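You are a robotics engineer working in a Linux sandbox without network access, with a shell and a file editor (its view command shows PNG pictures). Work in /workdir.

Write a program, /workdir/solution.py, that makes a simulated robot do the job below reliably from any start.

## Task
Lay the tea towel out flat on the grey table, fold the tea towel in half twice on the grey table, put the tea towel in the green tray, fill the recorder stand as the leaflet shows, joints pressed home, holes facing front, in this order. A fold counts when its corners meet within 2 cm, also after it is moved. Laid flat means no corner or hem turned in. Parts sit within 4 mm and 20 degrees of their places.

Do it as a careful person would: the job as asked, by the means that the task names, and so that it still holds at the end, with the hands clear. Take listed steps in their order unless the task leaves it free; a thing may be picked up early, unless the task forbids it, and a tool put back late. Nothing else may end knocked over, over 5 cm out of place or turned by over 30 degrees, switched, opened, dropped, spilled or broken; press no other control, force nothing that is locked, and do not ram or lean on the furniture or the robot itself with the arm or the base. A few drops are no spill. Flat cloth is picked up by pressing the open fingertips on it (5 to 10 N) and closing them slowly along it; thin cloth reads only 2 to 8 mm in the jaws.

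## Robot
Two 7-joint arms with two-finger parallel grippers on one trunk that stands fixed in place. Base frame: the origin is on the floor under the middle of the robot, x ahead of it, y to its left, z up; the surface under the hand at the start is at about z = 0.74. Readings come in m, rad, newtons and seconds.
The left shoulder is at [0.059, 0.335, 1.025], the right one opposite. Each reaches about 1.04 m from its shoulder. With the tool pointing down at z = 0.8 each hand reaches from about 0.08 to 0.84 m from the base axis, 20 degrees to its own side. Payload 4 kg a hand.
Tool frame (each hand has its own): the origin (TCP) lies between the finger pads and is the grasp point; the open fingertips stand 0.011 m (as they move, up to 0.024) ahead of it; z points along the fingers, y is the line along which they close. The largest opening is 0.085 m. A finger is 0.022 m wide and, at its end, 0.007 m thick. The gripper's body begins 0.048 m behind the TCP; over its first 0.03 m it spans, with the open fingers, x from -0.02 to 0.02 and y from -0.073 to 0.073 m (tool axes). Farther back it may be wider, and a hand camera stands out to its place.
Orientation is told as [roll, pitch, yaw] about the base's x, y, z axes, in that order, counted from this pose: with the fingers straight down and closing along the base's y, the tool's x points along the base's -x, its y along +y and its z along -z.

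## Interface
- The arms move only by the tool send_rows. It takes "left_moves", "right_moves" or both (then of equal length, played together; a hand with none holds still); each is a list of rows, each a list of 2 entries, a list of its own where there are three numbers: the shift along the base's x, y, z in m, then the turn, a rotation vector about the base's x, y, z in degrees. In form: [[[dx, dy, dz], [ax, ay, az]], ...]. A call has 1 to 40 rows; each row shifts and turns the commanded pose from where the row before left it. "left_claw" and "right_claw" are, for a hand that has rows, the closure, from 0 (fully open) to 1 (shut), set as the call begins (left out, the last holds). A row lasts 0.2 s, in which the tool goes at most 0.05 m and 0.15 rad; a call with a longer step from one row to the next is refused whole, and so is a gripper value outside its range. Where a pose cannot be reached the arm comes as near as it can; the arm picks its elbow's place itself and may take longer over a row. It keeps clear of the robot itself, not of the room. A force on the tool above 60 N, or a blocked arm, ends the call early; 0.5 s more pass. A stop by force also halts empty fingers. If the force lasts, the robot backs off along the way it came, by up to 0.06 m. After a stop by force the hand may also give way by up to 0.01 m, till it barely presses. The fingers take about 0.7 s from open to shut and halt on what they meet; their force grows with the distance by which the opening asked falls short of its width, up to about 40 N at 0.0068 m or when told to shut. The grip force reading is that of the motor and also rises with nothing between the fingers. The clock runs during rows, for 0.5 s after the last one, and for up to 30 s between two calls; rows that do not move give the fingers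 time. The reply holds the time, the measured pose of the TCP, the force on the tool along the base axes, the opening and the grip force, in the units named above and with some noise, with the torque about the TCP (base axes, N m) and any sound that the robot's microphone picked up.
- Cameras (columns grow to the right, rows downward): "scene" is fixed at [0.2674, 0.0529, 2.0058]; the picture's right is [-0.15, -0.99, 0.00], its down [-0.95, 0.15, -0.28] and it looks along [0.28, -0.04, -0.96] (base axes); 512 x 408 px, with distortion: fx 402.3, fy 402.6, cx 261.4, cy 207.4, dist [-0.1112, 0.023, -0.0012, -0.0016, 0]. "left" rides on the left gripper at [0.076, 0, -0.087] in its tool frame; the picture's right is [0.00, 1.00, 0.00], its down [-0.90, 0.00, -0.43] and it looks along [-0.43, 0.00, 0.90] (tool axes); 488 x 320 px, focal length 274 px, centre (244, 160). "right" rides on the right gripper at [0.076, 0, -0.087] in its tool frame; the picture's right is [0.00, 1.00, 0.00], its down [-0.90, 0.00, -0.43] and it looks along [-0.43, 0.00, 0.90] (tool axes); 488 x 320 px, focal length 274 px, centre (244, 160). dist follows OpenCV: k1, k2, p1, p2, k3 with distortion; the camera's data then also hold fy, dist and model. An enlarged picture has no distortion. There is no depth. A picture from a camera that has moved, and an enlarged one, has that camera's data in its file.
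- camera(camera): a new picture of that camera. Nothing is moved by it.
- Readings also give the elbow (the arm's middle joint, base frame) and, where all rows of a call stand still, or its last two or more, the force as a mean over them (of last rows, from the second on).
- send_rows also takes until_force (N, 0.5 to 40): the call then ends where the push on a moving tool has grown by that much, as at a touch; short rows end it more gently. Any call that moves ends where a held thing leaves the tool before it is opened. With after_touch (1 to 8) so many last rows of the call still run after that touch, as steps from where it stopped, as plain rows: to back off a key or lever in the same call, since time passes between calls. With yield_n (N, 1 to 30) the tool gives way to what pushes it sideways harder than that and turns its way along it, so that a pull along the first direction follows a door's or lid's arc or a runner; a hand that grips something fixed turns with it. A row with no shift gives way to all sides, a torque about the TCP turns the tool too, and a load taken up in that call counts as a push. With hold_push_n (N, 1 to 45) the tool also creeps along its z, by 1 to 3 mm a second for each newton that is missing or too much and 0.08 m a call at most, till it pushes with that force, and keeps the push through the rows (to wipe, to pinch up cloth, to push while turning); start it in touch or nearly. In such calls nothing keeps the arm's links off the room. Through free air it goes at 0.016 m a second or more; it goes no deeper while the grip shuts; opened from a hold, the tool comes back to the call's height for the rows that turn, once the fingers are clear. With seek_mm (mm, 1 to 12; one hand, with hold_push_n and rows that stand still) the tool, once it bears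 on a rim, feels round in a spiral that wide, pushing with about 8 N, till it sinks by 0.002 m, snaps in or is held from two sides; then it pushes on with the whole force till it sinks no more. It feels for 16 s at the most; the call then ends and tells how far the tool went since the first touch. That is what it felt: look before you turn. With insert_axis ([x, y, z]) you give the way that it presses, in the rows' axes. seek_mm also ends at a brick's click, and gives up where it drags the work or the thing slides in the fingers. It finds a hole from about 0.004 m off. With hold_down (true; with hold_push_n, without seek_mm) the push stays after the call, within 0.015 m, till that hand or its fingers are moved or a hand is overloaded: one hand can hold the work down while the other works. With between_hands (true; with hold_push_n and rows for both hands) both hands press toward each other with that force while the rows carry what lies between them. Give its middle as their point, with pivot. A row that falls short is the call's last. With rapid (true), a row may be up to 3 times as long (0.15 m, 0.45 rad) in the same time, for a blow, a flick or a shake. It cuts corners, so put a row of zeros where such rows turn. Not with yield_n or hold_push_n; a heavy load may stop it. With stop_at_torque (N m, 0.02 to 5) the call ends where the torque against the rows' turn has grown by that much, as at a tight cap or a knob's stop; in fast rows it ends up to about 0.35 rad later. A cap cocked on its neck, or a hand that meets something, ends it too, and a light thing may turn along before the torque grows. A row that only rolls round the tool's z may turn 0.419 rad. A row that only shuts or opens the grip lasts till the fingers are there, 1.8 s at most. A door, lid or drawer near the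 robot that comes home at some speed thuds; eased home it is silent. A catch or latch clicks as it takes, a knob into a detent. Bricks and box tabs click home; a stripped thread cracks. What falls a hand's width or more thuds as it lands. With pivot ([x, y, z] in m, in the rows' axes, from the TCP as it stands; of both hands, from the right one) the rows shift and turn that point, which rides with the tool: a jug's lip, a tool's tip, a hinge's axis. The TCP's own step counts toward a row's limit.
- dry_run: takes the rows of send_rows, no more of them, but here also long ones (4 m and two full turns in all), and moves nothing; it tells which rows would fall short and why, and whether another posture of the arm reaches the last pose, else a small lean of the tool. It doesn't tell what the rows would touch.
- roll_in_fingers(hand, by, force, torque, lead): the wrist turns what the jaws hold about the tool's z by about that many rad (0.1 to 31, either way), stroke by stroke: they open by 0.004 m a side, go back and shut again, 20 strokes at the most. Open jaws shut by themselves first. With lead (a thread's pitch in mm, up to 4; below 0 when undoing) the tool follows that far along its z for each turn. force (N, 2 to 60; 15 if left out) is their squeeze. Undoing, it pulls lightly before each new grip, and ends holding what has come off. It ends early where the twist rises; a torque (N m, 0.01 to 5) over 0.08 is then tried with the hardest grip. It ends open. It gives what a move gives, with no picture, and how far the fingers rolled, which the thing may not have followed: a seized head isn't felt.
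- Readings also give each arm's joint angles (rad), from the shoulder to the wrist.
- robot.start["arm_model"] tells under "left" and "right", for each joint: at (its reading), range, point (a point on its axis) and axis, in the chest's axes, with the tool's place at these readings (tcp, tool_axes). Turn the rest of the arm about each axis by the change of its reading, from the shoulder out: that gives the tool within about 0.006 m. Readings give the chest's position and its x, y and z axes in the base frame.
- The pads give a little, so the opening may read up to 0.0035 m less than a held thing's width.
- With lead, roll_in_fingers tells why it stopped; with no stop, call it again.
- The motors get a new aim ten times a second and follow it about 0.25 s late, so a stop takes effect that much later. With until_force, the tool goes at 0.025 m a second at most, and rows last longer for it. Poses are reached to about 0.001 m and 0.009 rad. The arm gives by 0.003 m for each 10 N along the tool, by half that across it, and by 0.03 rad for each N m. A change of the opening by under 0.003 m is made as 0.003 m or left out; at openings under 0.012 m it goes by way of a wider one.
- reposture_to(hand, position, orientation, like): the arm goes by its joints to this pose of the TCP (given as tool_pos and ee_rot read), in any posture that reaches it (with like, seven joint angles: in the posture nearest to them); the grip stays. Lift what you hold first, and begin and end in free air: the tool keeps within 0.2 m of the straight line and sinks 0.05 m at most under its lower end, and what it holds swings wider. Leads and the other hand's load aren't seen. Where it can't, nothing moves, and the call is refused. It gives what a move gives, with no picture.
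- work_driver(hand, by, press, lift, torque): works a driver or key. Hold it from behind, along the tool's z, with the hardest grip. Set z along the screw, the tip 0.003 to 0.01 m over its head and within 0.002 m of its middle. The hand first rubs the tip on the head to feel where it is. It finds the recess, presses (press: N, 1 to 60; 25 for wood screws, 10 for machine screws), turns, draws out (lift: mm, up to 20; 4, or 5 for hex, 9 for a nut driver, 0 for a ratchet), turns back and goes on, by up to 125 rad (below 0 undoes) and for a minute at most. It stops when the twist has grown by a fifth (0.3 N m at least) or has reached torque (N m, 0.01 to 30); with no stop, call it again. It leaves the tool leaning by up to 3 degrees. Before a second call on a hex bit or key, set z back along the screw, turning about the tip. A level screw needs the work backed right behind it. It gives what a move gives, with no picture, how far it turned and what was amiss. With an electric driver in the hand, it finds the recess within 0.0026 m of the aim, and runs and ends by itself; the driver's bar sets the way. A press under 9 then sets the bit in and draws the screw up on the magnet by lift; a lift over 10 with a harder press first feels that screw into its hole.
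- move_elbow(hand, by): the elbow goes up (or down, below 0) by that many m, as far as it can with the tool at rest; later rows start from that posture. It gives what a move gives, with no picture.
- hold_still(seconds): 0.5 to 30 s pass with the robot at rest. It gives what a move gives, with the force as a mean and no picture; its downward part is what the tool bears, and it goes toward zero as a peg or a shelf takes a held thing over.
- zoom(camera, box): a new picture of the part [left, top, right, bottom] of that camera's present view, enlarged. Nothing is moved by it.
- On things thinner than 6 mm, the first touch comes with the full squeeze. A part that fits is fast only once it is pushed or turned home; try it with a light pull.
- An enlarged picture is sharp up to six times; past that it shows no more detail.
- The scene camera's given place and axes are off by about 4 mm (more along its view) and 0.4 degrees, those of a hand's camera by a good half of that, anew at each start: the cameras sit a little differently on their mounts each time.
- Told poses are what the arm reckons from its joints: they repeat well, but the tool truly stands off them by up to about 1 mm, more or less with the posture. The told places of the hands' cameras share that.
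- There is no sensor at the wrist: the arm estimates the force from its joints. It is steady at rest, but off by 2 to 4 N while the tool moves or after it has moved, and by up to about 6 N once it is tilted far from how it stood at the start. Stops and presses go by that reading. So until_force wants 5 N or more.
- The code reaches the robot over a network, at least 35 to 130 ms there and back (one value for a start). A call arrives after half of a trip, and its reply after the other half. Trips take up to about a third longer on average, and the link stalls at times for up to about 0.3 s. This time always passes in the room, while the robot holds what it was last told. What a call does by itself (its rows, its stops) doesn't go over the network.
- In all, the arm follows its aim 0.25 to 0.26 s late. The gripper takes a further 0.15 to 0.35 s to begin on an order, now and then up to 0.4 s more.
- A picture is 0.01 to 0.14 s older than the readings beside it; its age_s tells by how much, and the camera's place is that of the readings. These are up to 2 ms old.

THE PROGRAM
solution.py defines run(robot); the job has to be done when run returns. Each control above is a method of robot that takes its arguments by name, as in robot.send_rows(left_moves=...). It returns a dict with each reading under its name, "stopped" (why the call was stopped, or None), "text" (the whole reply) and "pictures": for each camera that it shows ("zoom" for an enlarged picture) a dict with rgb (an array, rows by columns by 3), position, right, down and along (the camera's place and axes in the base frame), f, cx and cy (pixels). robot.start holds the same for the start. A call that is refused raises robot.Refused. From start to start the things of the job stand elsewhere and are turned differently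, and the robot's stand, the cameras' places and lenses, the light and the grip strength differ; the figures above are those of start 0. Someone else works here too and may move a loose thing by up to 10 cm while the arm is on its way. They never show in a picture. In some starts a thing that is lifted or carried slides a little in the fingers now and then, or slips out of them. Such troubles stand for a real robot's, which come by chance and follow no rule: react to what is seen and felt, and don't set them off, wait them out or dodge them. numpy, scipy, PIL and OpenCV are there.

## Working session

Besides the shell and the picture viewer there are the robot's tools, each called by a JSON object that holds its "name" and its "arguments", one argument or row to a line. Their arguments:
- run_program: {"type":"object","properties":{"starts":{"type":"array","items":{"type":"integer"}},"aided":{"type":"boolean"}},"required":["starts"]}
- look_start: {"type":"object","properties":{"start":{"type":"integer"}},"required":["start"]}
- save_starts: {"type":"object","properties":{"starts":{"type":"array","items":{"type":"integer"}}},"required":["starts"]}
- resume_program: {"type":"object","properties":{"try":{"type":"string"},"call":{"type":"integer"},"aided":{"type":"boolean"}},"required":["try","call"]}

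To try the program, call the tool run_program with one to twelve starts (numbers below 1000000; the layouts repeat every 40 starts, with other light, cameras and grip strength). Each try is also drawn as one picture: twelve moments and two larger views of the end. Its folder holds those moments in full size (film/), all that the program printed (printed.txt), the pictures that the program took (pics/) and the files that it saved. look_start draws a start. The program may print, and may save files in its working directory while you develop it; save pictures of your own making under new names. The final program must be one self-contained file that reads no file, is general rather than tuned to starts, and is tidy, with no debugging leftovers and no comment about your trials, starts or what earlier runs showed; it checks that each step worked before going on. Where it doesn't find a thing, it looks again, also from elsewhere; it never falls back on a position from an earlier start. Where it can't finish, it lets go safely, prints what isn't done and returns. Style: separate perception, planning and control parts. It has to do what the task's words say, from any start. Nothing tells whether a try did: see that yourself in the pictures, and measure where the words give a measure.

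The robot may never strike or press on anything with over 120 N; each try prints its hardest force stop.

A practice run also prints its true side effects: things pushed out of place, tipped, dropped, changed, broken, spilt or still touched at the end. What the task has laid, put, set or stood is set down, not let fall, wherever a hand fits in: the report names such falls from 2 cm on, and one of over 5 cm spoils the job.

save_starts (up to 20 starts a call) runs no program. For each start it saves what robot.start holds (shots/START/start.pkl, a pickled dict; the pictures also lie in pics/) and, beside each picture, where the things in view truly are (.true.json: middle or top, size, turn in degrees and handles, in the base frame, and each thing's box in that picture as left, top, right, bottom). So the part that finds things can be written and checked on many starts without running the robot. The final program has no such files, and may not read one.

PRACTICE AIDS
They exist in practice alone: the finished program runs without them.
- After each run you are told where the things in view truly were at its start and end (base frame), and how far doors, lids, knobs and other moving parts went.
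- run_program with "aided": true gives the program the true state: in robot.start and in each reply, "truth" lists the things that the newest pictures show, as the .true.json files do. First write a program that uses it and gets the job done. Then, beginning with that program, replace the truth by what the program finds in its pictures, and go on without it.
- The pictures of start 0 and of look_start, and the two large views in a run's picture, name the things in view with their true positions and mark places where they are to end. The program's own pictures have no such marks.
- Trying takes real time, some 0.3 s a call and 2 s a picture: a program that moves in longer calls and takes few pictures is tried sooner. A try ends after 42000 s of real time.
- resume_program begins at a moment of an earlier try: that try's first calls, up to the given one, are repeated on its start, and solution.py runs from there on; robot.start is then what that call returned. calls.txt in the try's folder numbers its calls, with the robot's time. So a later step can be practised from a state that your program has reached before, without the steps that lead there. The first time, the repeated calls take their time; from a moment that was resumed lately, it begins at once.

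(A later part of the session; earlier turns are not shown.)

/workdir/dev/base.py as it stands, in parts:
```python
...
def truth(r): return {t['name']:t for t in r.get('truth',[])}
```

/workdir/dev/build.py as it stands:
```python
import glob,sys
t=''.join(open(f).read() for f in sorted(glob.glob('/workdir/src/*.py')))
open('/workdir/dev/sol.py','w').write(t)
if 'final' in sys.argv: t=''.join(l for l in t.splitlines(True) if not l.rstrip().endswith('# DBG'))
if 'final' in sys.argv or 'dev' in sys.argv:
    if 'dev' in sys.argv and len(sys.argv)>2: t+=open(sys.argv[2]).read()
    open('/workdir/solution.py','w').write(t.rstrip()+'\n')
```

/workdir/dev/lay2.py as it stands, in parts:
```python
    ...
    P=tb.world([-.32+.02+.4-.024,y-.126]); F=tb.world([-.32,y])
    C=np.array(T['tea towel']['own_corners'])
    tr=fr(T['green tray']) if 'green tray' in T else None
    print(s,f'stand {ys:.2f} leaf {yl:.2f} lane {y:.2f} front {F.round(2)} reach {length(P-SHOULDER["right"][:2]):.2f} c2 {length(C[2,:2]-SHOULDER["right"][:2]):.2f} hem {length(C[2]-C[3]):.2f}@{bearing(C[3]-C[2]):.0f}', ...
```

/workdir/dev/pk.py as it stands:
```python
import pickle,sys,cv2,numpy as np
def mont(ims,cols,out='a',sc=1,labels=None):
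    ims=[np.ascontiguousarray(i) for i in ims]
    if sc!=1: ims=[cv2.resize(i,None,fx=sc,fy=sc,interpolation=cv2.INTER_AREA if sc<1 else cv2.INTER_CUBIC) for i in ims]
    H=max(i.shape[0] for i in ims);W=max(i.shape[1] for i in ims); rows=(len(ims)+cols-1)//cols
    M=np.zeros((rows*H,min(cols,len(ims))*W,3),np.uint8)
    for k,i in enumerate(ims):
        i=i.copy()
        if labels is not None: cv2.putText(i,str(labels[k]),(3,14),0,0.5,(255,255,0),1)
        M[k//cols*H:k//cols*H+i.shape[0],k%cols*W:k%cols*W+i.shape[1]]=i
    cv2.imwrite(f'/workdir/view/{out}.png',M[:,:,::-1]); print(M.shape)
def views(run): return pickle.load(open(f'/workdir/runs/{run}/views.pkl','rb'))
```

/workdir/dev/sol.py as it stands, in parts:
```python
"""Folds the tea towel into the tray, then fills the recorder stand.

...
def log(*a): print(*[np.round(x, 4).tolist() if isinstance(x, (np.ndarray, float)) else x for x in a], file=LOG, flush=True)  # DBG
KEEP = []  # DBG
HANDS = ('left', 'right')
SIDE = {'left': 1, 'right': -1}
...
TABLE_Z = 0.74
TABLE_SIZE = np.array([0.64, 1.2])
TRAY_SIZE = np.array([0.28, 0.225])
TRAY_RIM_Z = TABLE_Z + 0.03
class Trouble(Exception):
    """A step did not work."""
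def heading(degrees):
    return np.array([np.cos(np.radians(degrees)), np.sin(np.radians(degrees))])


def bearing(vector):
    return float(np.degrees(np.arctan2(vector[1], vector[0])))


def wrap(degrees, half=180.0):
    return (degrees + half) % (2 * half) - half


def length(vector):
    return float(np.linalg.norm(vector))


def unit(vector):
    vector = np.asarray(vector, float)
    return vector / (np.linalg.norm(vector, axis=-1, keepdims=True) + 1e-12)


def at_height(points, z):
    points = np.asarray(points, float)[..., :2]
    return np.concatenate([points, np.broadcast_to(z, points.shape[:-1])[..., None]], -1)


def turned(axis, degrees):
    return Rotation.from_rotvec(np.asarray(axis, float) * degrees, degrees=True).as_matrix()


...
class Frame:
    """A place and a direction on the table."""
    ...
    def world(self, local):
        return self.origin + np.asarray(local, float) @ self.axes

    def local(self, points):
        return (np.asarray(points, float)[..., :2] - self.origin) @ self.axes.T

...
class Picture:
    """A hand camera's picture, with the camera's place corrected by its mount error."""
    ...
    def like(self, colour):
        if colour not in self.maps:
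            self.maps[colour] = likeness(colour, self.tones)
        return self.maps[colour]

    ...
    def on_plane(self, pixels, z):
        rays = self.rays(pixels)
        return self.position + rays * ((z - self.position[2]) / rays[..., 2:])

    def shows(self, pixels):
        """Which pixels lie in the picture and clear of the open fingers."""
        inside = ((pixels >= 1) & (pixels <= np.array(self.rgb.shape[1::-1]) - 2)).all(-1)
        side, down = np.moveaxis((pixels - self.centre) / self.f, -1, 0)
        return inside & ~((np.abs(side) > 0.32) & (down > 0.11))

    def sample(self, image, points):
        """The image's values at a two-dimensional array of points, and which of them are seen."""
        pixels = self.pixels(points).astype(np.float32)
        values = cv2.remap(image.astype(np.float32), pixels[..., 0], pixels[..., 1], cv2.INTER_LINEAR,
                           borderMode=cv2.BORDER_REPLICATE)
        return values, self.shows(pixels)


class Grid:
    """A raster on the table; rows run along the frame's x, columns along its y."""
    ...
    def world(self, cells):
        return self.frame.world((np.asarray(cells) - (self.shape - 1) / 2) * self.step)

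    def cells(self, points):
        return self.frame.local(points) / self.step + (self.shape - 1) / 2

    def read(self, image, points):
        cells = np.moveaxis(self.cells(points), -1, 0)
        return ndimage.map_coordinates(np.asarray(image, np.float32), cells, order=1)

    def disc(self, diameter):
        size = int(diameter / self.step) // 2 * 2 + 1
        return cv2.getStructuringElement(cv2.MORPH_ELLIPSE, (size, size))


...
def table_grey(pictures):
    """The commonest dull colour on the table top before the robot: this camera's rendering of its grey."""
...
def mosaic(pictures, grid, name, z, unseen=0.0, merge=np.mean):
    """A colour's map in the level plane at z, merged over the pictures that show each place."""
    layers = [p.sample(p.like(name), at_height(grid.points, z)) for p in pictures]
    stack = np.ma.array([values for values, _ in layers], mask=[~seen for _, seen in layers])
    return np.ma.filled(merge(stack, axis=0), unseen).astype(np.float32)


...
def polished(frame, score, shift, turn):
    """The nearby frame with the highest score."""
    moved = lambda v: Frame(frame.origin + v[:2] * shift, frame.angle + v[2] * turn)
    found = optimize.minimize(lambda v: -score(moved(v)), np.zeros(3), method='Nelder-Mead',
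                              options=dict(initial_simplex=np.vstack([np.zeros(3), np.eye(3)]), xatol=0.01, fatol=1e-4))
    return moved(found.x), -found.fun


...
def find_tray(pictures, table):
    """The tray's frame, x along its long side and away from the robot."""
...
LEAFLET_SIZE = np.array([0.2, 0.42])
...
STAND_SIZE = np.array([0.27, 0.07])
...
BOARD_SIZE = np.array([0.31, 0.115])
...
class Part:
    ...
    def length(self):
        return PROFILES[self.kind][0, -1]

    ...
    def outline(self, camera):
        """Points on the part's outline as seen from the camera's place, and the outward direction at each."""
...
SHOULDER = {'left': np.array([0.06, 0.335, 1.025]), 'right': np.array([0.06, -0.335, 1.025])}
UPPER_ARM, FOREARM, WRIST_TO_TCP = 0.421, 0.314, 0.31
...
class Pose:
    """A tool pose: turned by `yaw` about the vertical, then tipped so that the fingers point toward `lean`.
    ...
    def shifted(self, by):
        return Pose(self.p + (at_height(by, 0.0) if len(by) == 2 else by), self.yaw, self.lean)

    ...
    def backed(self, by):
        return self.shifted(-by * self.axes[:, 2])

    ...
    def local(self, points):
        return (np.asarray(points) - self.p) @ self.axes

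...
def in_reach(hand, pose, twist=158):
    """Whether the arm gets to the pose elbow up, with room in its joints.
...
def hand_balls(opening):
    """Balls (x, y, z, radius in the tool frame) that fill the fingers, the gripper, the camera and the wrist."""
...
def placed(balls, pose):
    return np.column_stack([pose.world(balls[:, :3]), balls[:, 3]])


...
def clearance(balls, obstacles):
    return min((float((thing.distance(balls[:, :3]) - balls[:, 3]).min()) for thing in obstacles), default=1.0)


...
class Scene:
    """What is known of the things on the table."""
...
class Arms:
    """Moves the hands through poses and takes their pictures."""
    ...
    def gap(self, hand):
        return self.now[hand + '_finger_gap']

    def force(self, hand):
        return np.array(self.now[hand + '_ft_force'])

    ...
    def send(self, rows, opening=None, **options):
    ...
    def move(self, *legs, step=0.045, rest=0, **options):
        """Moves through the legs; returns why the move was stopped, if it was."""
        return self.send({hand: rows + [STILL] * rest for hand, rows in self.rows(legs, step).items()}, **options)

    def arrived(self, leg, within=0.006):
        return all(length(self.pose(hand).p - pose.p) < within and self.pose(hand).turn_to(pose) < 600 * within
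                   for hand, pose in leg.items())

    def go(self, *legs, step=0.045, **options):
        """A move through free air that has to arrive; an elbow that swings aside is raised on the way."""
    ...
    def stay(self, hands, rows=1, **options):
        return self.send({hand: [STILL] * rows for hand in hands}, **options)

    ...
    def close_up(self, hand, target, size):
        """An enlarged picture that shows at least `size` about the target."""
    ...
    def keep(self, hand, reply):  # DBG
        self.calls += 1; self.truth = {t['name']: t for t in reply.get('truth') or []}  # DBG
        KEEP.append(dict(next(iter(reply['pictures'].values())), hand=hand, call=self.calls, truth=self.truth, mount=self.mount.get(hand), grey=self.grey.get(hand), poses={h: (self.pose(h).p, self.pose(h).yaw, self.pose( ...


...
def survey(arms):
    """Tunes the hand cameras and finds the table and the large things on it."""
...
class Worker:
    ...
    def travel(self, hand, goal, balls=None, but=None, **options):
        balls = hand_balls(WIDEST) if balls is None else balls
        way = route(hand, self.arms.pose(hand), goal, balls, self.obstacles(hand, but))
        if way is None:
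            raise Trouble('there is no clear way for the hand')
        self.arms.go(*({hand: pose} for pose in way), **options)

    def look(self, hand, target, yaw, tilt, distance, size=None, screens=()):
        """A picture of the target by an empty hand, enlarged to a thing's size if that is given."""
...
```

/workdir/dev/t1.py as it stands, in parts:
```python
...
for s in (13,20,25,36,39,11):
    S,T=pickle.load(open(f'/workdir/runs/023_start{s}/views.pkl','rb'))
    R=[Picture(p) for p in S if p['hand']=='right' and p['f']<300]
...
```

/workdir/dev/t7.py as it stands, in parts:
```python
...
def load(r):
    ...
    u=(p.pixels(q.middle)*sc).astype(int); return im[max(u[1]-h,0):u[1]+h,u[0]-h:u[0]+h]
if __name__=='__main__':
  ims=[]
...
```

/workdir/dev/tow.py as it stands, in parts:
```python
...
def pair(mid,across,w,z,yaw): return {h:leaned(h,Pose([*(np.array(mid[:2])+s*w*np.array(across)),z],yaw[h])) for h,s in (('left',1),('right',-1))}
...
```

```bash
cd /workdir && cat > src/30_towel.py <<'E'

TOWEL_SIZE = np.array([0.40, 0.30])
STRIPES = 7
STRIPE_FROM_HEM = 0.03
STRIPE_WIDTH = 0.009
CLOTH_Z = TABLE_Z + 0.002


@dataclass(eq=False)
class Corner:
    """A tip of the towel's outline; `sharp` and `free` tell how like a flat corner it is, close to it and farther in."""
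    tip: np.ndarray
    inward: float
    sharp: float
    free: float
    height: float


class Towel:
    """The towel as a picture from above shows it; a second picture gives the heights of its tips."""

    def __init__(self, pictures, frame, aside=None, z=CLOTH_Z, step=0.001):
        self.above, self.aside = pictures[0], aside
        self.grid = Grid(frame, (0.7, 0.7), step)
        self.yellow = mosaic(pictures, self.grid, 'yellow', z)
        cloth = cv2.morphologyEx((self.yellow > 0.5).astype(np.uint8), cv2.MORPH_OPEN, self.grid.disc(0.003))
        joined = cv2.morphologyEx(cloth, cv2.MORPH_CLOSE, self.grid.disc(0.024))
        labels, count = ndimage.label(joined)
        sizes = ndimage.sum(joined, labels, range(count + 1))
        self.mask = ndimage.binary_fill_holes((labels == np.argmax(sizes)) & (joined > 0))
        self.area = self.mask.sum() * step ** 2
        if self.area > 0.005:
            self.yellow *= cv2.dilate(self.mask.astype(np.uint8), self.grid.disc(0.007))
            line = max(cv2.findContours(self.mask.astype(np.uint8), cv2.RETR_EXTERNAL, cv2.CHAIN_APPROX_NONE)[0], key=len)
            self.outline = self.grid.world(line[:, 0, ::-1])
            self.centre = self.grid.world(ndimage.center_of_mass(self.mask))

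    def corner_match(self, frame, turn, reach):
        """How like a flat corner with its first stripe the cloth looks, up to `reach` from the tip; 1 at best.

        The frame points inward from the tip; `turn` is 1 where a short hem ends, going anticlockwise, and -1 where it begins.
        """
        steps = np.arange(-0.011, reach, 0.002)
        along, across = np.meshgrid(steps, steps, indexing='ij')
        inside = (along > 0) & (across > 0)
        off_stripe = np.abs(across - STRIPE_FROM_HEM) - STRIPE_WIDTH / 2
        yellow = self.grid.read(self.yellow, Frame(frame.origin, frame.angle - 45 * turn).world(np.stack([along, turn * across], -1)))
        near_tip = along + across < 0.024
        faults = [1 - yellow[inside & (off_stripe > 0.001)].mean(), 1 - yellow[inside & near_tip].mean(),
                  yellow[inside & (off_stripe < -0.001)].mean(), yellow[across < 0].mean(), yellow[along < 0].mean()]
        return 1 - float(np.dot(faults, [1, 0.5, 0.5, 1, 1]))

    def raised(self, place):
        """The point on the line of sight through a place at which both pictures show the same cloth."""
        if self.aside is None:
            return at_height(place, CLOTH_Z)
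        patch = at_height(Grid(Frame(place, 0), (0.024, 0.024), 0.001).points, CLOTH_Z)
        first, pixels = self.above.sample(self.above.like('yellow'), patch)[0], self.above.pixels(patch)

        def misfit(z):
            second, seen = self.aside.sample(self.aside.like('yellow'), self.above.on_plane(pixels, z))
            return np.abs(first - second).mean() if seen.all() else 1.0

        return self.above.on_plane(self.above.pixels(at_height(place, CLOTH_Z)), min(np.arange(0, 0.05, 0.002) + TABLE_Z, key=misfit))

    def corner(self, tip, inward, turn):
        frame, sharp = max((polished(Frame(tip, inward + more), lambda f: self.corner_match(f, turn, 0.04), 0.003, 6)
                            for more in (-12, 12)), key=lambda result: result[1])
        if length(frame.origin - tip) > 0.012:
            frame = Frame(tip, inward)
            sharp = self.corner_match(frame, turn, 0.04)
        point = self.raised(frame.world([0.005, 0]))
        return Corner(point[:2] - 0.005 * heading(frame.angle), frame.angle, sharp, self.corner_match(frame, turn, 0.062),
                      point[2] - TABLE_Z)

    def tips(self):
        """The outline's pointed places, as their number in it and their inward direction."""
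        line, span = self.outline, int(0.014 / self.grid.step)
        back, ahead = unit(np.roll(line, span, 0) - line), unit(np.roll(line, -span, 0) - line)
        bend = np.degrees(np.arctan2(ahead[:, 0] * back[:, 1] - ahead[:, 1] * back[:, 0], -(back * ahead).sum(1)))
        bend = ndimage.gaussian_filter1d(bend, 2, mode='wrap')
        peaks = np.flatnonzero((bend == ndimage.maximum_filter1d(bend, 2 * span, mode='wrap')) & (bend > 30))
        return [(i, bearing(ahead[i] - back[i]) + 90) for i in peaks]

    def stripe_ends(self):
        """1 at each place of the outline where a stripe runs out, and below 0 where one runs along it."""
        along = unit(np.roll(self.outline, -6, 0) - np.roll(self.outline, 6, 0))
        white = self.grid.read(self.yellow, self.outline + 0.004 * along[:, ::-1] * [-1, 1]) < 0.5
        marks = np.zeros(len(white))
        for run, in ndimage.find_objects(ndimage.label(white)[0]):
            size = (run.stop - run.start) * self.grid.step
            marks[(run.start + run.stop) // 2] = float(size > 0.003) if size < 0.022 else -size / 0.04
        return marks

    def hems(self):
        """Pairs of tips, anticlockwise, the most like the ends of a short hem first."""
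        tips, marks, pairs = self.tips(), self.stripe_ends(), []
        corners = {(i, turn): self.corner(self.outline[i], inward, turn) for i, inward in tips for turn in (-1, 1)}
        for (i, _), (j, _) in itertools.permutations(tips, 2):
            first, last = corners[i, -1], corners[j, 1]
            between = np.arange(i, i + (j - i) % len(marks)) % len(marks)
            way, chord = cv2.arcLength(self.outline[between][::5].astype(np.float32), False), length(first.tip - last.tip)
            if 0.15 < chord < 0.32:
                merit = first.sharp + last.sharp - 0.2 * abs(marks[between].sum() - STRIPES) - 10 * max(0, way - 0.31)
                pairs.append((merit, first, last))
        return sorted(pairs, key=lambda pair: -pair[0])

E
cat > dev/t3.py <<'E'
import sys; sys.path.insert(0,'/workdir/dev')
from sol import *
import sol
from pk import mont,views
def draw(tw,T=None,half=.19,hems=None):
    pic=tw.above
    im=pic.sample(pic.rgb,at_height(tw.grid.points,CLOTH_Z))[0].clip(0,255).astype('u1')[::-1,::-1].copy()
    px=lambda p:tuple(int(v) for v in (tw.grid.shape-1-tw.grid.cells(p))[::-1])
    for i,_ in tw.tips(): cv2.circle(im,px(tw.outline[i]),1,(0,0,0),-1)
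    H=tw.hems() if hems is None else hems
    for k,(m,*cs) in enumerate(H[:1]):
      for c,col in zip(cs,((0,0,255),(255,0,0))):
        cv2.line(im,px(c.tip),px(c.tip+.04*heading(c.inward)),col,1); cv2.circle(im,px(c.tip),3,col,-1); cv2.putText(im,f'{c.sharp:.2f}/{c.free:.2f} h{c.height*1000:.0f}',px(c.tip+[.005,.05]),0,.45,col,1)
    for c in (T or []): cv2.circle(im,px(np.array(c[:2])),2,(0,255,0),-1)
    u,v=px(tw.centre); h=int(half/tw.grid.step); im=np.pad(im,((h,h),(h,h),(0,0)))[v:v+2*h,u+h//6:u+2*h-h//6].copy()
    cv2.putText(im,' '.join(f'{h[0]:.2f}' for h in H[:3]),(3,2*h-5),0,.45,(0,0,0),1)
    return im
if __name__=='__main__':
  ims=[]
  for s in (13,20,25,36,39,11):
    S,T=pickle.load(open(f'/workdir/runs/023_start{s}/views.pkl','rb'))
    g={h:table_grey([Picture(p) for p in S if p['hand']==h and p['tag']=='survey']) for h in HANDS}
    V=[Picture(p,np.zeros(6),g[p['hand']]) for p in S]; t=time.time()
    tw=Towel([V[4]],Frame(np.array(T['tea towel']['centre'][:2]),0)); ims.append(draw(tw,T['tea towel']['own_corners'])); print(time.time()-t)
  mont(ims,6)
E
python dev/build.py; python dev/t3.py
```

```text
0.6409168243408203
0.40607547760009766
0.537255048751831
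0.4989800453186035
0.43074464797973633
0.4655787944793701
(380, 1908, 3)
```

View /workdir/view/a.png

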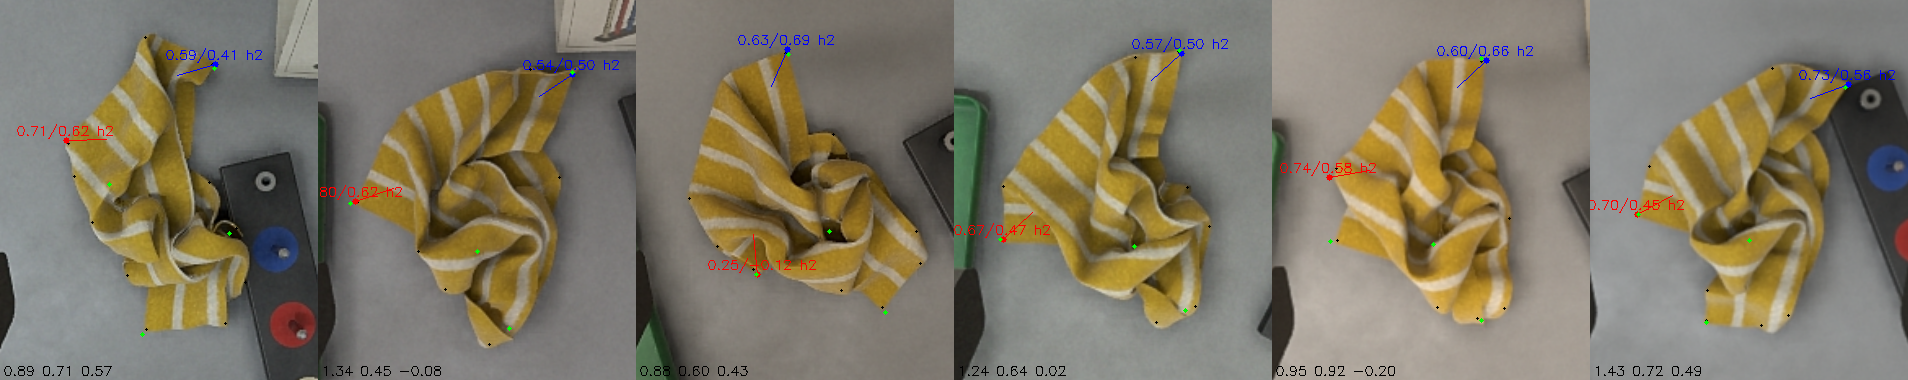

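```bash
cd /workdir
cat > src/60_cloth.py <<'E'

FINGERTIP = 0.022
TOUCH_Z = TABLE_Z + 0.029
PINCH_OPENING = 0.04
CORNER_INSET = 0.034
TIP_INSET = 0.018
HEM_MARGIN = 0.03


def towel_lane(scene):
    """The frame, on the table's front edge, of a strip beside the stand and the leaflet that takes the open towel."""
    table = scene.table
    things = ((scene.stand, STAND_SIZE), (scene.leaflet, LEAFLET_SIZE + 0.02), (scene.board, BOARD_SIZE + 0.08))
    free_from = max(table.local(frame.corners(size))[:, 1].max() for frame, size in things)
    for margin in (0.07, 0.055, 0.04):
        lane = Frame(table.world([-TABLE_SIZE[0] / 2, free_from + margin + TOWEL_SIZE[1] / 2]), table.angle)
        if length(lane.world(TOWEL_SIZE * [1, -0.42]) - SHOULDER['right'][:2]) < 0.77:
            break
    return lane


def tray_berth(table):
    """Where the tray waits, at the table's front left, while the towel needs the room."""
    return Frame(table.world((TABLE_SIZE - TRAY_SIZE - [0.05, 0.03]) * [-0.5, 0.5]), table.angle)


def tray_slide(frames):
    """Poses of the left hand on the tray's left rim, all with one lean, for the tray in each of the frames."""
    for lean in sorted(range(-30, 45, 2), key=abs):
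        poses = [Pose(at_height(frame.world([0, TRAY_SIZE[1] / 2 - 0.0015]), TRAY_RIM_Z + 0.007), frame.angle + 180,
                      lean * heading(frame.angle)) for frame in frames]
        if all(in_reach('left', pose) and in_reach('left', pose.backed(0.05)) for pose in poses):
            return poses
    raise Trouble('the tray is out of reach')


def room_for(hand, pose, opening, obstacles):
    """The clearance of the hand and the forearm, in the pose and on the way down to it; the fingertips may come closer."""
    wrist = pose.backed(WRIST_TO_TCP).p
    back = at_height(unit((SHOULDER[hand] - wrist)[:2]), 0.15)
    forearm = np.array([[*(wrist + far * back), 0.046] for far in np.arange(0, FOREARM, 0.04)])
    balls = hand_balls(opening)
    balls = balls[balls[:, 2] < -0.01]
    return clearance(np.concatenate([placed(balls, pose), placed(balls, pose.backed(0.07)), forearm]), obstacles)


def pinch_pose(hand, place, jaw_line, near_yaw, obstacles=()):
    """A pose with both fingertips on the table, either side of the place along the line; None if there is none."""
    yaw = near_yaw + wrap(jaw_line + 90 - near_yaw, 90)
    for lean in sorted(range(-34, 35, 2), key=abs):
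        pose = Pose(at_height(place, TOUCH_Z), yaw, lean * heading(yaw))
        if in_reach(hand, pose) and room_for(hand, pose, PINCH_OPENING, obstacles) > 0.008:
            return pose
    return None


def tip_pose(hand, point, yaw, obstacles=(), ways=(0,)):
    """A pose with the shut fingertips at the point, leaned no more than need be; None if there is none."""
    outward = bearing(np.asarray(point) - SHOULDER[hand])
    for lean, way in itertools.product(sorted(range(-50, 71, 2), key=abs), ways):
        pose = Pose(point, yaw, lean * heading(outward + way)).backed(FINGERTIP)
        if in_reach(hand, pose) and (not obstacles or room_for(hand, pose, 0, obstacles) > 0.015):
            return pose
    return None


@dataclass(eq=False)
class Hem:
    """Two tips of the towel, by the hand that takes each; `way` is 1 if it is drawn away from the robot, else -1."""
    corners: dict
    way: int

    @staticmethod
    def of(first, last, lane):
        facing = wrap(bearing(last.tip - first.tip) - 90 - lane.angle)
        return Hem({'right': first, 'left': last}, 1) if -75 < facing < 105 else Hem({'left': first, 'right': last}, -1)

    @property
    def across(self):
        return self.corners['left'].tip - self.corners['right'].tip

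    def laid_yaw(self, hand, lane):
        return lane.angle + 180 - 45 * SIDE[hand] * self.way

    def pinches(self, lane, obstacles):
        """Poses that pinch the two tips along their diagonals; None if one of them cannot be reached."""
        askew = wrap(bearing(self.across) - 90 - lane.angle)
        poses = {hand: pinch_pose(hand, corner.tip + CORNER_INSET * heading(corner.inward), corner.inward,
                                  self.laid_yaw(hand, lane) + askew, obstacles) for hand, corner in self.corners.items()}
        return None if None in poses.values() else poses

    def straightening(self, lane, obstacles):
        """Legs for two fingertips that press on the tips and draw the hem straight across the lane; None if there are none."""
        places = {hand: corner.tip + (TIP_INSET + min(corner.height, 0.02) / 2) * heading(corner.inward)
                  for hand, corner in self.corners.items()}
        across, foremost = places['left'] - places['right'], self.way * max(self.way * lane.local(p)[0] for p in places.values())
        start = np.r_[(places['left'] + places['right']) / 2, lane.angle + wrap(bearing(across) - 90 - lane.angle), length(across)]
        end = np.r_[lane.world([np.clip(foremost + 0.02 * self.way, 0.04, 0.38), 0]), lane.angle, TOWEL_SIZE[1] - 0.04]
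        legs = []
        for x, y, angle, width in np.linspace(start, end, 5):
            points = {hand: at_height(Frame(np.array([x, y]), angle).world([0, SIDE[hand] * width / 2]), TOUCH_Z - FINGERTIP)
                      for hand in HANDS}
            legs.append({hand: tip_pose(hand, point, angle + 180, obstacles, (0, -30, 30)) for hand, point in points.items()})
        return None if any(None in leg.values() for leg in legs) else legs


def carrying(frame, grips, way):
    """Legs that take cloth along a way of (x, height) in a frame; `grips` holds each hand's y in it and its yaw."""
    legs = [{hand: tip_pose(hand, at_height(frame.world([x, y]), TABLE_Z + height), yaw) for hand, (y, yaw) in grips.items()}
            for x, height in way]
    if any(None in leg.values() for leg in legs):
        raise Trouble('the towel cannot be carried there')
    return legs

E
cat > src/80_towel.py <<'E'


STANDBY = Pose([0.42, -0.37, 1.1], 180)
PRESS = 7


class TowelJob(Worker):
    """Lays the towel out, folds it twice and puts it in the tray."""

    def __init__(self, arms, scene):
        super().__init__(arms, scene)
        self.lane = towel_lane(scene)
        self.place = self.lane.world([0.25, -0.04])

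    def see(self, size=0.6, distance=0.52):
        """Looks at the towel from above, and again where it is if it is not in the middle of the picture."""
        self.travel('right', STANDBY)
        elsewhere = [self.scene.table.world([-0.05, y]) for y in (0.05, 0.3, -0.15)]
        for _ in range(5):
            target = at_height(self.place, CLOTH_Z)
            above = self.look('left', target, 180, 0, distance, size)
            towel = above and Towel([above], Frame(self.place, self.lane.angle))
            if towel and towel.area > 0.01:
                self.place = towel.centre
                if above.shows(above.pixels(at_height(self.place + 1.04 * (towel.outline - self.place), CLOTH_Z))).all():
                    log('SEE', towel.area, self.arms.truth.get('tea towel'))  # DBG
                    return towel
            elif elsewhere:
                self.place = elsewhere.pop(0)
            size, distance = 0.6, 0.54
        raise Trouble('the towel was not found')

    def see_from_aside(self, towel):
        pose, target, turn = self.arms.pose('left'), at_height(towel.centre, CLOTH_Z), turned([1, 0, 0], -16)
        self.arms.go({'left': Pose.of(target + turn @ (pose.p - target), turn @ pose.axes)})
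        towel.aside = self.arms.close_up('left', target, 0.5)

    def slide_tray(self, goal):
        """Slides the tray by its rim, first across the table and then along it, or back the same way."""
        self.travel('right', STANDBY)
        table = self.scene.table
        for _ in range(4):
            tray = self.see_tray()
            if length(tray.origin - goal.origin) < 0.015 and abs(tray.angle - goal.angle) < 6:
                return
            inner, outer = sorted((table.local(frame.origin) for frame in (tray, goal)), key=lambda place: place[1])
            poses = tray_slide([tray, Frame(table.world([inner[0], outer[1]]), table.angle), goal])
            self.travel('left', poses[0].backed(0.05), but='tray', opening=0.03)
            if not self.arms.move({'left': poses[0]}, until_force=10):
                self.arms.stay(['left'], opening=0)
                if self.arms.gap('left') > 0.0008:
                    self.arms.move(*({'left': pose} for pose in poses[1:]), step=0.02)
                self.arms.stay(['left'], opening=0.02)
            self.lift_off(['left'])
        raise Trouble('the tray did not slide')

    def see_tray(self):
        for place, distance in ((self.scene.tray.origin, 0.48), (self.scene.table.world([-0.08, 0.38]), 0.58)):
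            picture = self.look('left', at_height(place, TABLE_Z), 180, 0, distance)
            tray = picture and find_tray([picture], self.scene.table)
            log('tray', tray, self.arms.truth.get('green tray'))  # DBG
            if tray:
                self.scene.tray = tray
                return tray
        raise Trouble('the tray was not found')

    def lift_off(self, hands):
        self.arms.move({hand: self.arms.pose(hand).backed(0.06) for hand in hands}, step=0.02)

    def press(self, poses, opening):
        """Brings the fingertips down on the cloth and presses."""
        apart = poses['left'].p - poses.get('right', STANDBY).p
        above = {hand: pose.backed(0.08) for hand, pose in poses.items()}
        self.travel('left', above['left'].shifted(unit(apart) * max(0, 0.26 - length(apart))), opening=opening)
        if 'right' in poses:
            self.travel('right', above['right'], hand_balls(opening), opening=opening)
        self.arms.move(above, poses, step=0.025)
        if not self.arms.arrived(poses, 0.02):
            raise Trouble('a hand did not get down to the towel')
        self.arms.stay(poses, 3, hold_push_n=PRESS)

    def shift(self, ways, **options):
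        self.arms.send({hand: [[[*(way / 2), 0], [0, 0, 0]]] * 2 for hand, way in ways.items()}, **options)

    def shut(self, hands):
        self.arms.stay(hands, 1, opening=PINCH_OPENING / 2, hold_push_n=PRESS)
        self.arms.stay(hands, 2, opening=0, hold_push_n=PRESS)

    def straighten(self, legs):
        self.press(legs[0], 0)
        sunk = {hand: self.arms.pose(hand).p - legs[0][hand].p for hand in HANDS}
        self.arms.move(*({hand: leg[hand].shifted(sunk[hand]) for hand in HANDS} for leg in legs[1:]), step=0.012,
                       hold_push_n=PRESS)
        self.lift_off(HANDS)
        self.place = self.lane.world([self.lane.local(self.place)[0], 0])

    def span(self):
        return np.subtract(*(self.arms.pose(hand).backed(-FINGERTIP).p[:2] for hand in HANDS))

    def stretch(self, widest):
        """Draws the hands apart until the cloth between them is taut; returns how far apart they are then."""
        along, pulls = unit(self.span()), []
        while length(self.span()) < widest:
            self.shift({hand: SIDE[hand] * 0.0025 * along for hand in HANDS})
            pulls.append((self.arms.force('right') - self.arms.force('left'))[:2] @ along)
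            if pulls[-1] - min(pulls) > 5 or len(pulls) > 30:
                break
        log('stretch', length(self.span()), np.array(pulls))  # DBG
        return length(self.span()) - 0.004

    def lay_out(self, hem, pinches):
        """Lifts the towel by two tips until it hangs free, and draws it out along the lane."""
        lane, along = self.lane, unit(hem.across)
        self.press(pinches, PINCH_OPENING)
        self.shift({hand: -SIDE[hand] * 0.009 * along for hand in HANDS}, hold_push_n=PRESS)
        self.shut(HANDS)
        grips = lambda width: {hand: (SIDE[hand] * width / 2, hem.laid_yaw(hand, lane)) for hand in HANDS}
        x = np.clip(lane.local(self.place)[0], 0.1, 0.3)
        self.arms.go({hand: pose.backed(0.05) for hand, pose in ((hand, self.arms.pose(hand)) for hand in HANDS)},
                     *carrying(lane, grips(min(length(self.span()), 0.222)), [(x, 0.22), (x, 0.41)]), step=0.03)
        held = grips(self.stretch(0.25))
        inset = CORNER_INSET / np.sqrt(2)
        if hem.way > 0:
            end, way = HEM_MARGIN + TOWEL_SIZE[0] - inset, [(-0.025, 0.41), (-0.025, 0.3)]
        else:
            end, way = HEM_MARGIN + inset, [(0.48, 0.41)]
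        way += list(np.linspace(way[-1], (end - 0.09 * hem.way, 0.05), 4)[1:])
        down = {hand: pinch_pose(hand, lane.world([end - 0.01 * hem.way, y]), yaw - 90, yaw) for hand, (y, yaw) in held.items()}
        legs = carrying(lane, held, way)
        self.arms.go(legs[0], step=0.025)
        self.arms.stay(HANDS, 3)
        self.arms.keep('scene', self.arms.robot.camera(camera='scene'))  # DBG
        self.arms.go(*legs[1:], down, step=0.025)
        self.arms.stay(HANDS, 3, hold_push_n=5)
        for part in (0.5, 1):
            self.shift({hand: heading(lane.angle + SIDE[hand] * (90 - 45 * hem.way)) * PINCH_OPENING / 4 for hand in HANDS},
                       opening=part * PINCH_OPENING, hold_push_n=5)
        self.lift_off(HANDS)
        self.place = lane.world([HEM_MARGIN + TOWEL_SIZE[0] / 2, 0])

    def spread(self):
        straight = False
        for _ in range(5):
            towel = self.see()
            if towel.area > 0.95 * TOWEL_SIZE.prod():
                return
            self.see_from_aside(towel)
            obstacles = self.scene.obstacles()
            for merit, first, last in towel.hems():
                hem = Hem.of(first, last, self.lane)
                pinches, legs = hem.pinches(self.lane, obstacles), None if straight else hem.straightening(self.lane, obstacles)
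                log('hem', merit, hem, pinches, legs and legs[0])  # DBG
                if legs and not (pinches and length(hem.across) > 0.28):
                    self.straighten(legs)
                    straight = True
                    break
                if pinches:
                    self.lay_out(hem, pinches)
                    straight = False
                    break
E
cat > dev/x3.py <<'E'


def run(robot):
    try:
        arms=Arms(robot); scene,pics=survey(arms)
        pickle.dump((arms.mount,arms.grey,[(f.origin,f.angle) for f in (scene.table,scene.tray,scene.leaflet,scene.stand,scene.board)]),open('state.pkl','wb'))
        job=TowelJob(arms,scene); log('lane',job.lane)
        job.slide_tray(tray_berth(scene.table))
        job.spread()
    except Exception:
        import traceback; log(traceback.format_exc())
    finally: pickle.dump(KEEP,open('views.pkl','wb'))
E
python dev/build.py dev dev/x3.py && python - <<'E'
import sys; sys.path.insert(0,'/workdir/dev')
from sol import *
import sol
for s in (13,20,25,36,39,11):
    S,T=pickle.load(open(f'/workdir/runs/023_start{s}/views.pkl','rb'))
    g={h:table_grey([Picture(p) for p in S if p['hand']==h and p['tag']=='survey']) for h in HANDS}
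    V=[Picture(p,np.zeros(6),g[p['hand']]) for p in S]
    fr=lambda t:Frame(np.array(t.get('centre',t.get('top'))[:2]),t['yaw']+90)
    sc=Scene(*[fr(T[n]) for n in ('grey table','green tray','leaflet','recorder stand','drying board')])
    lane=towel_lane(sc); tw=Towel([V[4]],Frame(np.array(T['tea towel']['centre'][:2]),0)); t=time.time()
    m,a,b=tw.hems()[0]; h=Hem.of(a,b,lane); L=h.straightening(lane,sc.obstacles())
    print(s,lane,h.way,h.pinches(lane,sc.obstacles()),'\n  ',L and (L[0],L[-1]),tray_slide([sc.tray,tray_berth(sc.table)])[1],time.time()-t)
E
```

```text
13 Frame(origin=array([0.2752094 , 0.12838571]), angle=-5.0) 1 {'right': <[0.6816, -0.0865, 0.769] y196 l0@-180>, 'left': <[0.6157, -0.004, 0.769] y181 l0@-180>} 
   ({'left': <[0.6156, 0.011, 0.769] y212 l0@-0>, 'right': <[0.6798, -0.0999, 0.7681] y212 l16@-9>}, {'left': <[0.6674, 0.2228, 0.7688] y175 l8@140>, 'right': <[0.6424, -0.0342, 0.769] y175 l0@0>}) <[0.4774, 0.5468, 0.777] y175 l0@-0> 0.5896992683410645
20 Frame(origin=array([0.258     , 0.19470493]), angle=0.0) 1 {'right': <[0.6457, -0.0336, 0.769] y213 l2@33>, 'left': <[0.5478, 0.1227, 0.769] y199 l0@-180>} 
   None <[0.423, 0.5685, 0.777] y180 l0@0> 0.7353215217590332
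25 Frame(origin=array([0.23176764, 0.2516701 ]), angle=6.0) 1 {'right': <[0.7005, 0.2026, 0.769] y246 l28@66>, 'left': <[0.5406, 0.2223, 0.769] y275 l0@-0>} 
   None <[0.3529, 0.6781, 0.777] y186 l0@0> 0.7209203243255615
36 Frame(origin=array([0.26614855, 0.166354  ]), angle=3.0) 1 {'right': <[0.6234, 0.0517, 0.769] y222 l0@-180>, 'left': <[0.4827, 0.1793, 0.769] y222 l0@-180>} 
   None <[0.4077, 0.6186, 0.777] y183 l0@0> 0.6742775440216064
39 Frame(origin=array([0.33784043, 0.12698985]), angle=3.0) 1 {'right': <[0.7701, 0.0494, 0.769] y223 l20@43>, 'left': <[0.6815, 0.148, 0.769] y189 l0@-180>} 
   None <[0.4767, 0.6306, 0.777] y183 l0@0> 0.5501265525817871
11 Frame(origin=array([0.31857839, 0.22094128]), angle=1.0) 1 None 
   None <[0.4758, 0.6657, 0.777] y181 l0@0> 0.603125810623169
```

```bash
cd /workdir && cat > dev/t10.py <<'E'
import sys; sys.path.insert(0,'/workdir/dev')
from sol import *
import sol
tp=sol.tip_pose
def tp2(hand,point,yaw,obstacles=(),ways=(0,)):
    r=tp(hand,point,yaw,obstacles,ways)
    if r is None:
        p=tp(hand,point,yaw); print('   fail',hand,p,p and [(i,type(o).__name__,round(room_for(hand,p,0,[o]),3)) for i,o in enumerate(obstacles) if room_for(hand,p,0,[o])<.016])
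    return r
sol.tip_pose=tp2
for s in (13,20,25,36,39,11):
    S,T=pickle.load(open(f'/workdir/runs/023_start{s}/views.pkl','rb'))
    g={h:table_grey([Picture(p) for p in S if p['hand']==h and p['tag']=='survey']) for h in HANDS}
    V=[Picture(p,np.zeros(6),g[p['hand']]) for p in S]
    fr=lambda t:Frame(np.array(t.get('centre',t.get('top'))[:2]),t['yaw']+90)
    sc=Scene(*[fr(T[n]) for n in ('grey table','green tray','leaflet','recorder stand','drying board')]); sc.tray=tray_berth(sc.table)
    lane=towel_lane(sc); tw=Towel([V[4]],Frame(np.array(T['tea towel']['centre'][:2]),0)); t=time.time()
    m,a,b=tw.hems()[0]; h=Hem.of(a,b,lane); L=h.straightening(lane,sc.obstacles())
    print(s,L and L[0],time.time()-t)
E
python dev/t10.py
```

```text
13 {'left': <[0.6156, 0.011, 0.769] y212 l0@-0>, 'right': <[0.6798, -0.0999, 0.7681] y212 l16@-9>} 0.5337653160095215
20 {'left': <[0.5429, 0.1369, 0.769] y211 l0@-0>, 'right': <[0.6479, -0.0458, 0.7681] y211 l16@-4>} 0.3693230152130127
25 {'left': <[0.5256, 0.2209, 0.769] y263 l0@-0>, 'right': <[0.7073, 0.1909, 0.7671] y263 l24@39>} 0.44214320182800293
36 {'left': <[0.4726, 0.1903, 0.769] y227 l0@-0>, 'right': <[0.6334, 0.0406, 0.769] y227 l0@0>} 0.3913860321044922
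39 {'left': <[0.6791, 0.1628, 0.769] y219 l0@-0>, 'right': <[0.7743, 0.0353, 0.7679] y219 l18@27>} 0.3388786315917969
   fail right <[0.6738, 0.0304, 0.769] y213 l2@31> [(9, 'Part', 0.009)]
11 None 0.43258237838745117
```

{"name": "run_program", "arguments": {
  "starts": [36],
  "aided": true
}}

```text
start 36: the program ran to its end; ended at 174 s after 86 calls; force stops 0; side effects: none; picture: runs/036_start36/film.png
truly, at the start (base frame, m): tea towel middle [0.486, 0.074, 0.757], its own corners [[0.389, 0.022, 0.755], [0.453, 0.073, 0.741], [0.649, 0.028, 0.761], [0.46, 0.207, 0.741]], 30% lying open; grey table top [0.593, 0.044, 0.74], turned -87.0 degrees; towel tray top [0.472, 0.345, 0.744], turned -96.0 degrees; recorder stand middle [0.474, -0.141, 0.765], turned -117.0 degrees; cleaning rod middle [0.668, -0.444, 0.855], turned -98.0 degrees; cream foot joint middle [0.485, -0.354, 0.781], turned -98.0 degrees; red foot joint middle [0.431, -0.485, 0.754], turned 161.0 degrees; blue foot joint middle [0.422, -0.345, 0.781], turned -98.0 degrees; cream middle joint middle [0.538, -0.431, 0.835], turned -98.0 degrees; cream head joint middle [0.612, -0.373, 0.811], turned -98.0 degrees; red middle joint middle [0.602, -0.44, 0.835], turned -98.0 degrees; red head joint middle [0.548, -0.364, 0.811], turned -98.0 degrees; blue middle joint middle [0.675, -0.382, 0.835], turned -98.0 degrees; blue head joint middle [0.475, -0.422, 0.811], turned -98.0 degrees; drying board middle [0.543, -0.397, 0.759], turned -98.0 degrees; green tray middle [0.472, 0.345, 0.755], turned -96.0 degrees
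truly, at the end (base frame, m): tea towel middle [0.459, 0.286, 0.748], its own corners [[0.307, 0.342, 0.76], [0.239, 0.269, 0.727], [0.464, 0.292, 0.742], [0.694, 0.35, 0.741]], 52% lying open; grey table top [0.593, 0.044, 0.74], turned -87.0 degrees; towel tray top [0.413, 0.511, 0.744], turned -87.0 degrees; recorder stand middle [0.474, -0.141, 0.765], turned -117.0 degrees; cleaning rod middle [0.668, -0.444, 0.855], turned -98.0 degrees; cream foot joint middle [0.485, -0.354, 0.781], turned -98.0 degrees; red foot joint middle [0.431, -0.485, 0.754], turned 161.0 degrees; blue foot joint middle [0.422, -0.345, 0.781], turned -98.0 degrees; cream middle joint middle [0.538, -0.431, 0.835], turned -98.0 degrees; cream head joint middle [0.612, -0.373, 0.811], turned -98.0 degrees; red middle joint middle [0.602, -0.44, 0.835], turned -98.0 degrees; red head joint middle [0.548, -0.364, 0.811], turned -98.0 degrees; blue middle joint middle [0.675, -0.382, 0.835], turned -98.0 degrees; blue head joint middle [0.475, -0.422, 0.811], turned -98.0 degrees; green tray middle [0.413, 0.511, 0.755], turned -87.0 degrees
```

```bash
cd /workdir && cat > dev/tl.sh <<'E'
#!/bin/bash
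# compact towel log: tl.sh RUN [from] [to]
sed -E 's/ e\[[^]]*\]//g; s/@-?[0-9]+>/>/g; s/array//g; s/np.float64//g; s/([0-9]\.[0-9]{3})[0-9]+/\1/g; s/, /,/g; s/0\././g; s/\{.name.:.tea towel.*own_corners.://; s/,.box.*//' /workdir/runs/$1/log.txt | cut -c1-${4:-190} | sed -n "${2:-1},${3:-999}p"
E
chmod +x dev/tl.sh; dev/tl.sh 036_start36 14 70; python - <<'E'
import sys; sys.path.insert(0,'/workdir/dev')
from pk import *
V=views('036_start36')[8:]
mont([v['rgb'] for v in V],5,sc=.75,labels=[v['call'] for v in V])
E
```

```text
   #16 t26 l<[.574,.234,1.104] y280 l0> F[.6,1.4,-1.4] g.085 r<[.575,-.234,1.104] y80 l0> F[.0,1.4,-2.4] g.085  
   #19 t30 l<[.648,.28,1.129] y180 l26> F[-1.9,1.9,.9] g.085 r<[.648,-.278,1.128] y180 l25> F[-.6,.2,-3.9] g.085  
   #22 t32 l<[.419,.280,1.128] y180 l26> F[1.1,1.1,.3] g.085 r<[.418,-.280,1.129] y180 l26> F[-1.8,-.6,-3.6] g.085  
mount [-.605,-1.642,-3.863,-.053,-.023,-.145] 338 133 616
mount [1.721,2.705,-6.874,.108,-.179,.101] 384 35 1111
leaflet score 3.146
stand score 1.360
board score 1.238
survey Frame(origin=([.593,.046]),angle=(3.0)) [Frame(origin=([.472,.344]),angle=(-5.996)),Frame(origin=([ .829,-.270]),angle=1.0),Frame(origin=([ .472,-.139]),angle=-27.0),Frame(origin=([ .
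lane Frame(origin=([.266,.167]),angle=(3.0))
   #25 t42 r<[.420,-.370,1.099] y180 l0> F[-1.1,.8,-.9] g.085  
   #26 t44 l<[.441,.344,1.108] y180 l25> F[-1.4,.2,2.7] g.085  
tray Frame(origin=([.473,.344]),angle=(-6.007)) {'name': 'green tray','centre': [.472,.345,.755],'size': [.225,.28,.03],'yaw': -96.0,'tilt': 0,'foot_top_z': [.74,.77]}
   #28 t49 l<[.484,.454,.827] y174 l0> F[.1,.8,-.2] g.030  
   #29 t51 l<[.484,.454,.776] y174 l0> F[.3,-.4,2.0] g.030 10  
   #30 t53 l<[.484,.454,.776] y174 l0> F[.1,-1.2,1.3] g.002  
   #31 t56 l<[.408,.622,.776] y183 l0> F[2.7,1.0,1.2] g.002  
   #32 t57 l<[.408,.622,.776] y183 l0> F[2.2,.9,1.7] g.02  
   #33 t58 l<[.408,.621,.836] y183 l0> F[-.6,1.2,-1.0] g.02  
   #34 t62 l<[.441,.344,1.109] y180 l26> F[.8,.4,1.5] g.085  
tray Frame(origin=([.414,.508]),angle=(2.999)) {'name': 'green tray','centre': [.413,.511,.755],'size': [.225,.28,.03],'yaw': -87.0,'tilt': 0,'foot_top_z': [.74,.77]}
   #36 t65 r<[.420,-.370,1.1] y180 l0> F[-1.6,.7,-1.9] g.085  
   #37 t67 l<[.487,.139,1.15] y180 l25> F[-.1,1.4,1.8] g.085  
SEE .033 {'name': 'tea towel','centre': [.486,.074,.757],'corners': [[.39,.019,.755],[.649,.028,.761],[.554,.183,.744],[.46,.207,.741]],'top_z': .796,'own_corners': [[.389,.022,.755],[.453,.
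   #39 t69 l<[.488,.251,1.122] y184 l30> F[-.5,-.1,.8] g.085  
hem 1.252 Hem(corners={'right': Corner(tip=([.645 ,.028]),inward=(13.539),sharp=(.560),free=.506,height=(.010)),'left': Corner(tip=([.461,.206]),inward=(-47.389),sharp=(.691),free=.509,heigh
   #41 t75 l<[.441,.223,.848] y227 l0> F[.9,1.5,-.9] g.0  
   #42 t80 r<[.630,.045,.848] y227 l0> F[-1.9,1.2,-3.0] g.0  
   #43 t82 l<[.474,.192,.768] y227 l0> F[.6,.9,2.0] g.0 r<[.630,.045,.769] y227 l0> F[-2.5,2.8,-.6] g.0  
   #44 t83 l<[.474,.192,.765] y227 l0> F[-.5,-.4,5.2] g.0 r<[.631,.046,.765] y227 l0> F[-3.2,.8,6.3] g.0 7  
   #45 t88 l<[.637,.315,.765] y183 l0> F[-2.0,-3.5,8.0] g.0 r<[.651,.057,.765] y183 l2> F[.1,1.6,6.0] g.0 7  
   #46 t89 l<[.637,.317,.820] y183 l0> F[-.6,1.0,1.7] g.0 r<[.647,.056,.817] y183 l2> F[-.8,1.4,-1.2] g.0  
   #47 t94 r<[.42,-.369,1.1] y180 l0> F[-.7,2.6,-1.8] g.0  
   #48 t98 l<[.475,.180,1.150] y180 l26> F[-.8,-.2,.1] g.085  
SEE .051 {'name': 'tea towel','centre': [.533,.124,.754],'corners': [[.687,.022,.741],[.655,.309,.741],[.391,.097,.741],[.358,.06,.742]],'top_z': .792,'own_corners': [[.358,.06,.742],[.461,.
   #50 t100 l<[.476,.291,1.124] y184 l30> F[-.4,-.6,1.1] g.085  
hem 1.330 Hem(corners={'right': Corner(tip=([.684,.018]),inward=(124.684),sharp=(.470),free=.433,height=(.002)),'left': Corner(tip=([.655,.307]),inward=(249.790),sharp=(.859),free=.747,heigh
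   #52 t105 l<[.640,.304,.848] y160 l0> F[-.3,-.1,1.5] g.040  
   #53 t110 r<[.663,.044,.849] y215 l2> F[-1.3,.0,-1.9] g.04  
   #54 t112 r<[.665,.046,.769] y215 l2> F[-1.4,.1,-1.0] g.04 l<[.643,.275,.768] y160 l0> F[.6,1.6,2.0] g.040  
   #55 t113 r<[.666,.046,.764] y215 l2> F[-2.6,1.6,5.7] g.04 l<[.643,.275,.764] y160 l0> F[-.7,.6,3.2] g.040 7  
   #56 t114 l<[.645,.265,.763] y160 l0> F[.1,2.2,1.2] g.040 r<[.666,.054,.764] y215 l2> F[-1.5,.2,5.8] g.04 7  
   #57 t116 l<[.647,.265,.765] y160 l0> F[.6,.8,7.1] g.018 r<[.666,.056,.765] y215 l2> F[-1.2,1.3,7.0] g.019 7  
   #58 t121 l<[.646,.266,.765] y160 l0> F[1.2,.4,6.8] g.002 r<[.666,.055,.765] y215 l2> F[-1.4,-.4,7.0] g.001 7  
   #59 t125 l<[.553,.289,1.166] y138 l0> F[-.7,-1.6,.7] g.002 r<[.558,.073,1.165] y228 l18> F[-.8,2.6,-2.1] g.000  
   #60 t126 l<[.554,.287,1.172] y138 l0> F[-1.1,1.3,-.9] g.002 r<[.561,.073,1.169] y228 l18> F[-1.2,2.3,-1.5] g.000  
   #61 t127 l<[.555,.29,1.171] y138 l0> F[-.8,-.9,-.3] g.002 r<[.561,.071,1.170] y228 l18> F[-2.2,2.2,-2.3] g.000  
   #62 t128 l<[.554,.292,1.171] y138 l0> F[.1,-1.3,-.7] g.002 r<[.562,.068,1.170] y228 l18> F[-2.5,3.6,-2.7] g.000  
   #63 t129 l<[.554,.294,1.171] y138 l0> F[-.6,-1.5,-1.0] g.002 r<[.562,.066,1.170] y228 l18> F[-2.6,2.2,-3.8] g.000  
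   #64 t130 l<[.554,.298,1.171] y138 l0> F[-.8,-2.2,-.5] g.002 r<[.561,.064,1.170] y228 l18> F[-3.1,3.6,-4.0] g.000  
   #65 t131 l<[.554,.300,1.171] y138 l0> F[-1.1,-1.4,.2] g.002 r<[.562,.062,1.170] y228 l18> F[-1.4,3.3,-3.7] g.0   the held thing left the tool; the commanded pose 
   #66 t132 l<[.554,.302,1.171] y138 l0> F[-1.2,-1.6,-.1] g.002 r<[.562,.059,1.17] y228 l18> F[-.9,3.5,-3.3] g.0  
   #67 t133 l<[.554,.305,1.171] y138 l0> F[-.8,-1.9,-.1] g.002 r<[.562,.057,1.170] y228 l18> F[-1.1,3.9,-4.4] g.0  
   #68 t134 l<[.553,.307,1.171] y138 l0> F[-2.0,-2.4,-1.0] g.002 r<[.563,.054,1.170] y228 l18> F[-1.5,3.2,-2.5] g.0  
   #69 t135 l<[.553,.309,1.171] y138 l0> F[-2.1,-2.4,-.2] g.002 r<[.562,.052,1.170] y228 l18> F[-2.4,4.6,-3.0] g.0  
stretch .253 [3.174,5.039,3.807,5.921,4.709,5.074,5.807,5.562,7.005]
   #70 t138 l<[.234,.291,1.171] y138 l0> F[.2,-.3,.7] g.002 r<[.247,.041,1.172] y228 l0> F[.5,-.4,-1.4] g.0  
(612, 1920, 3)
```

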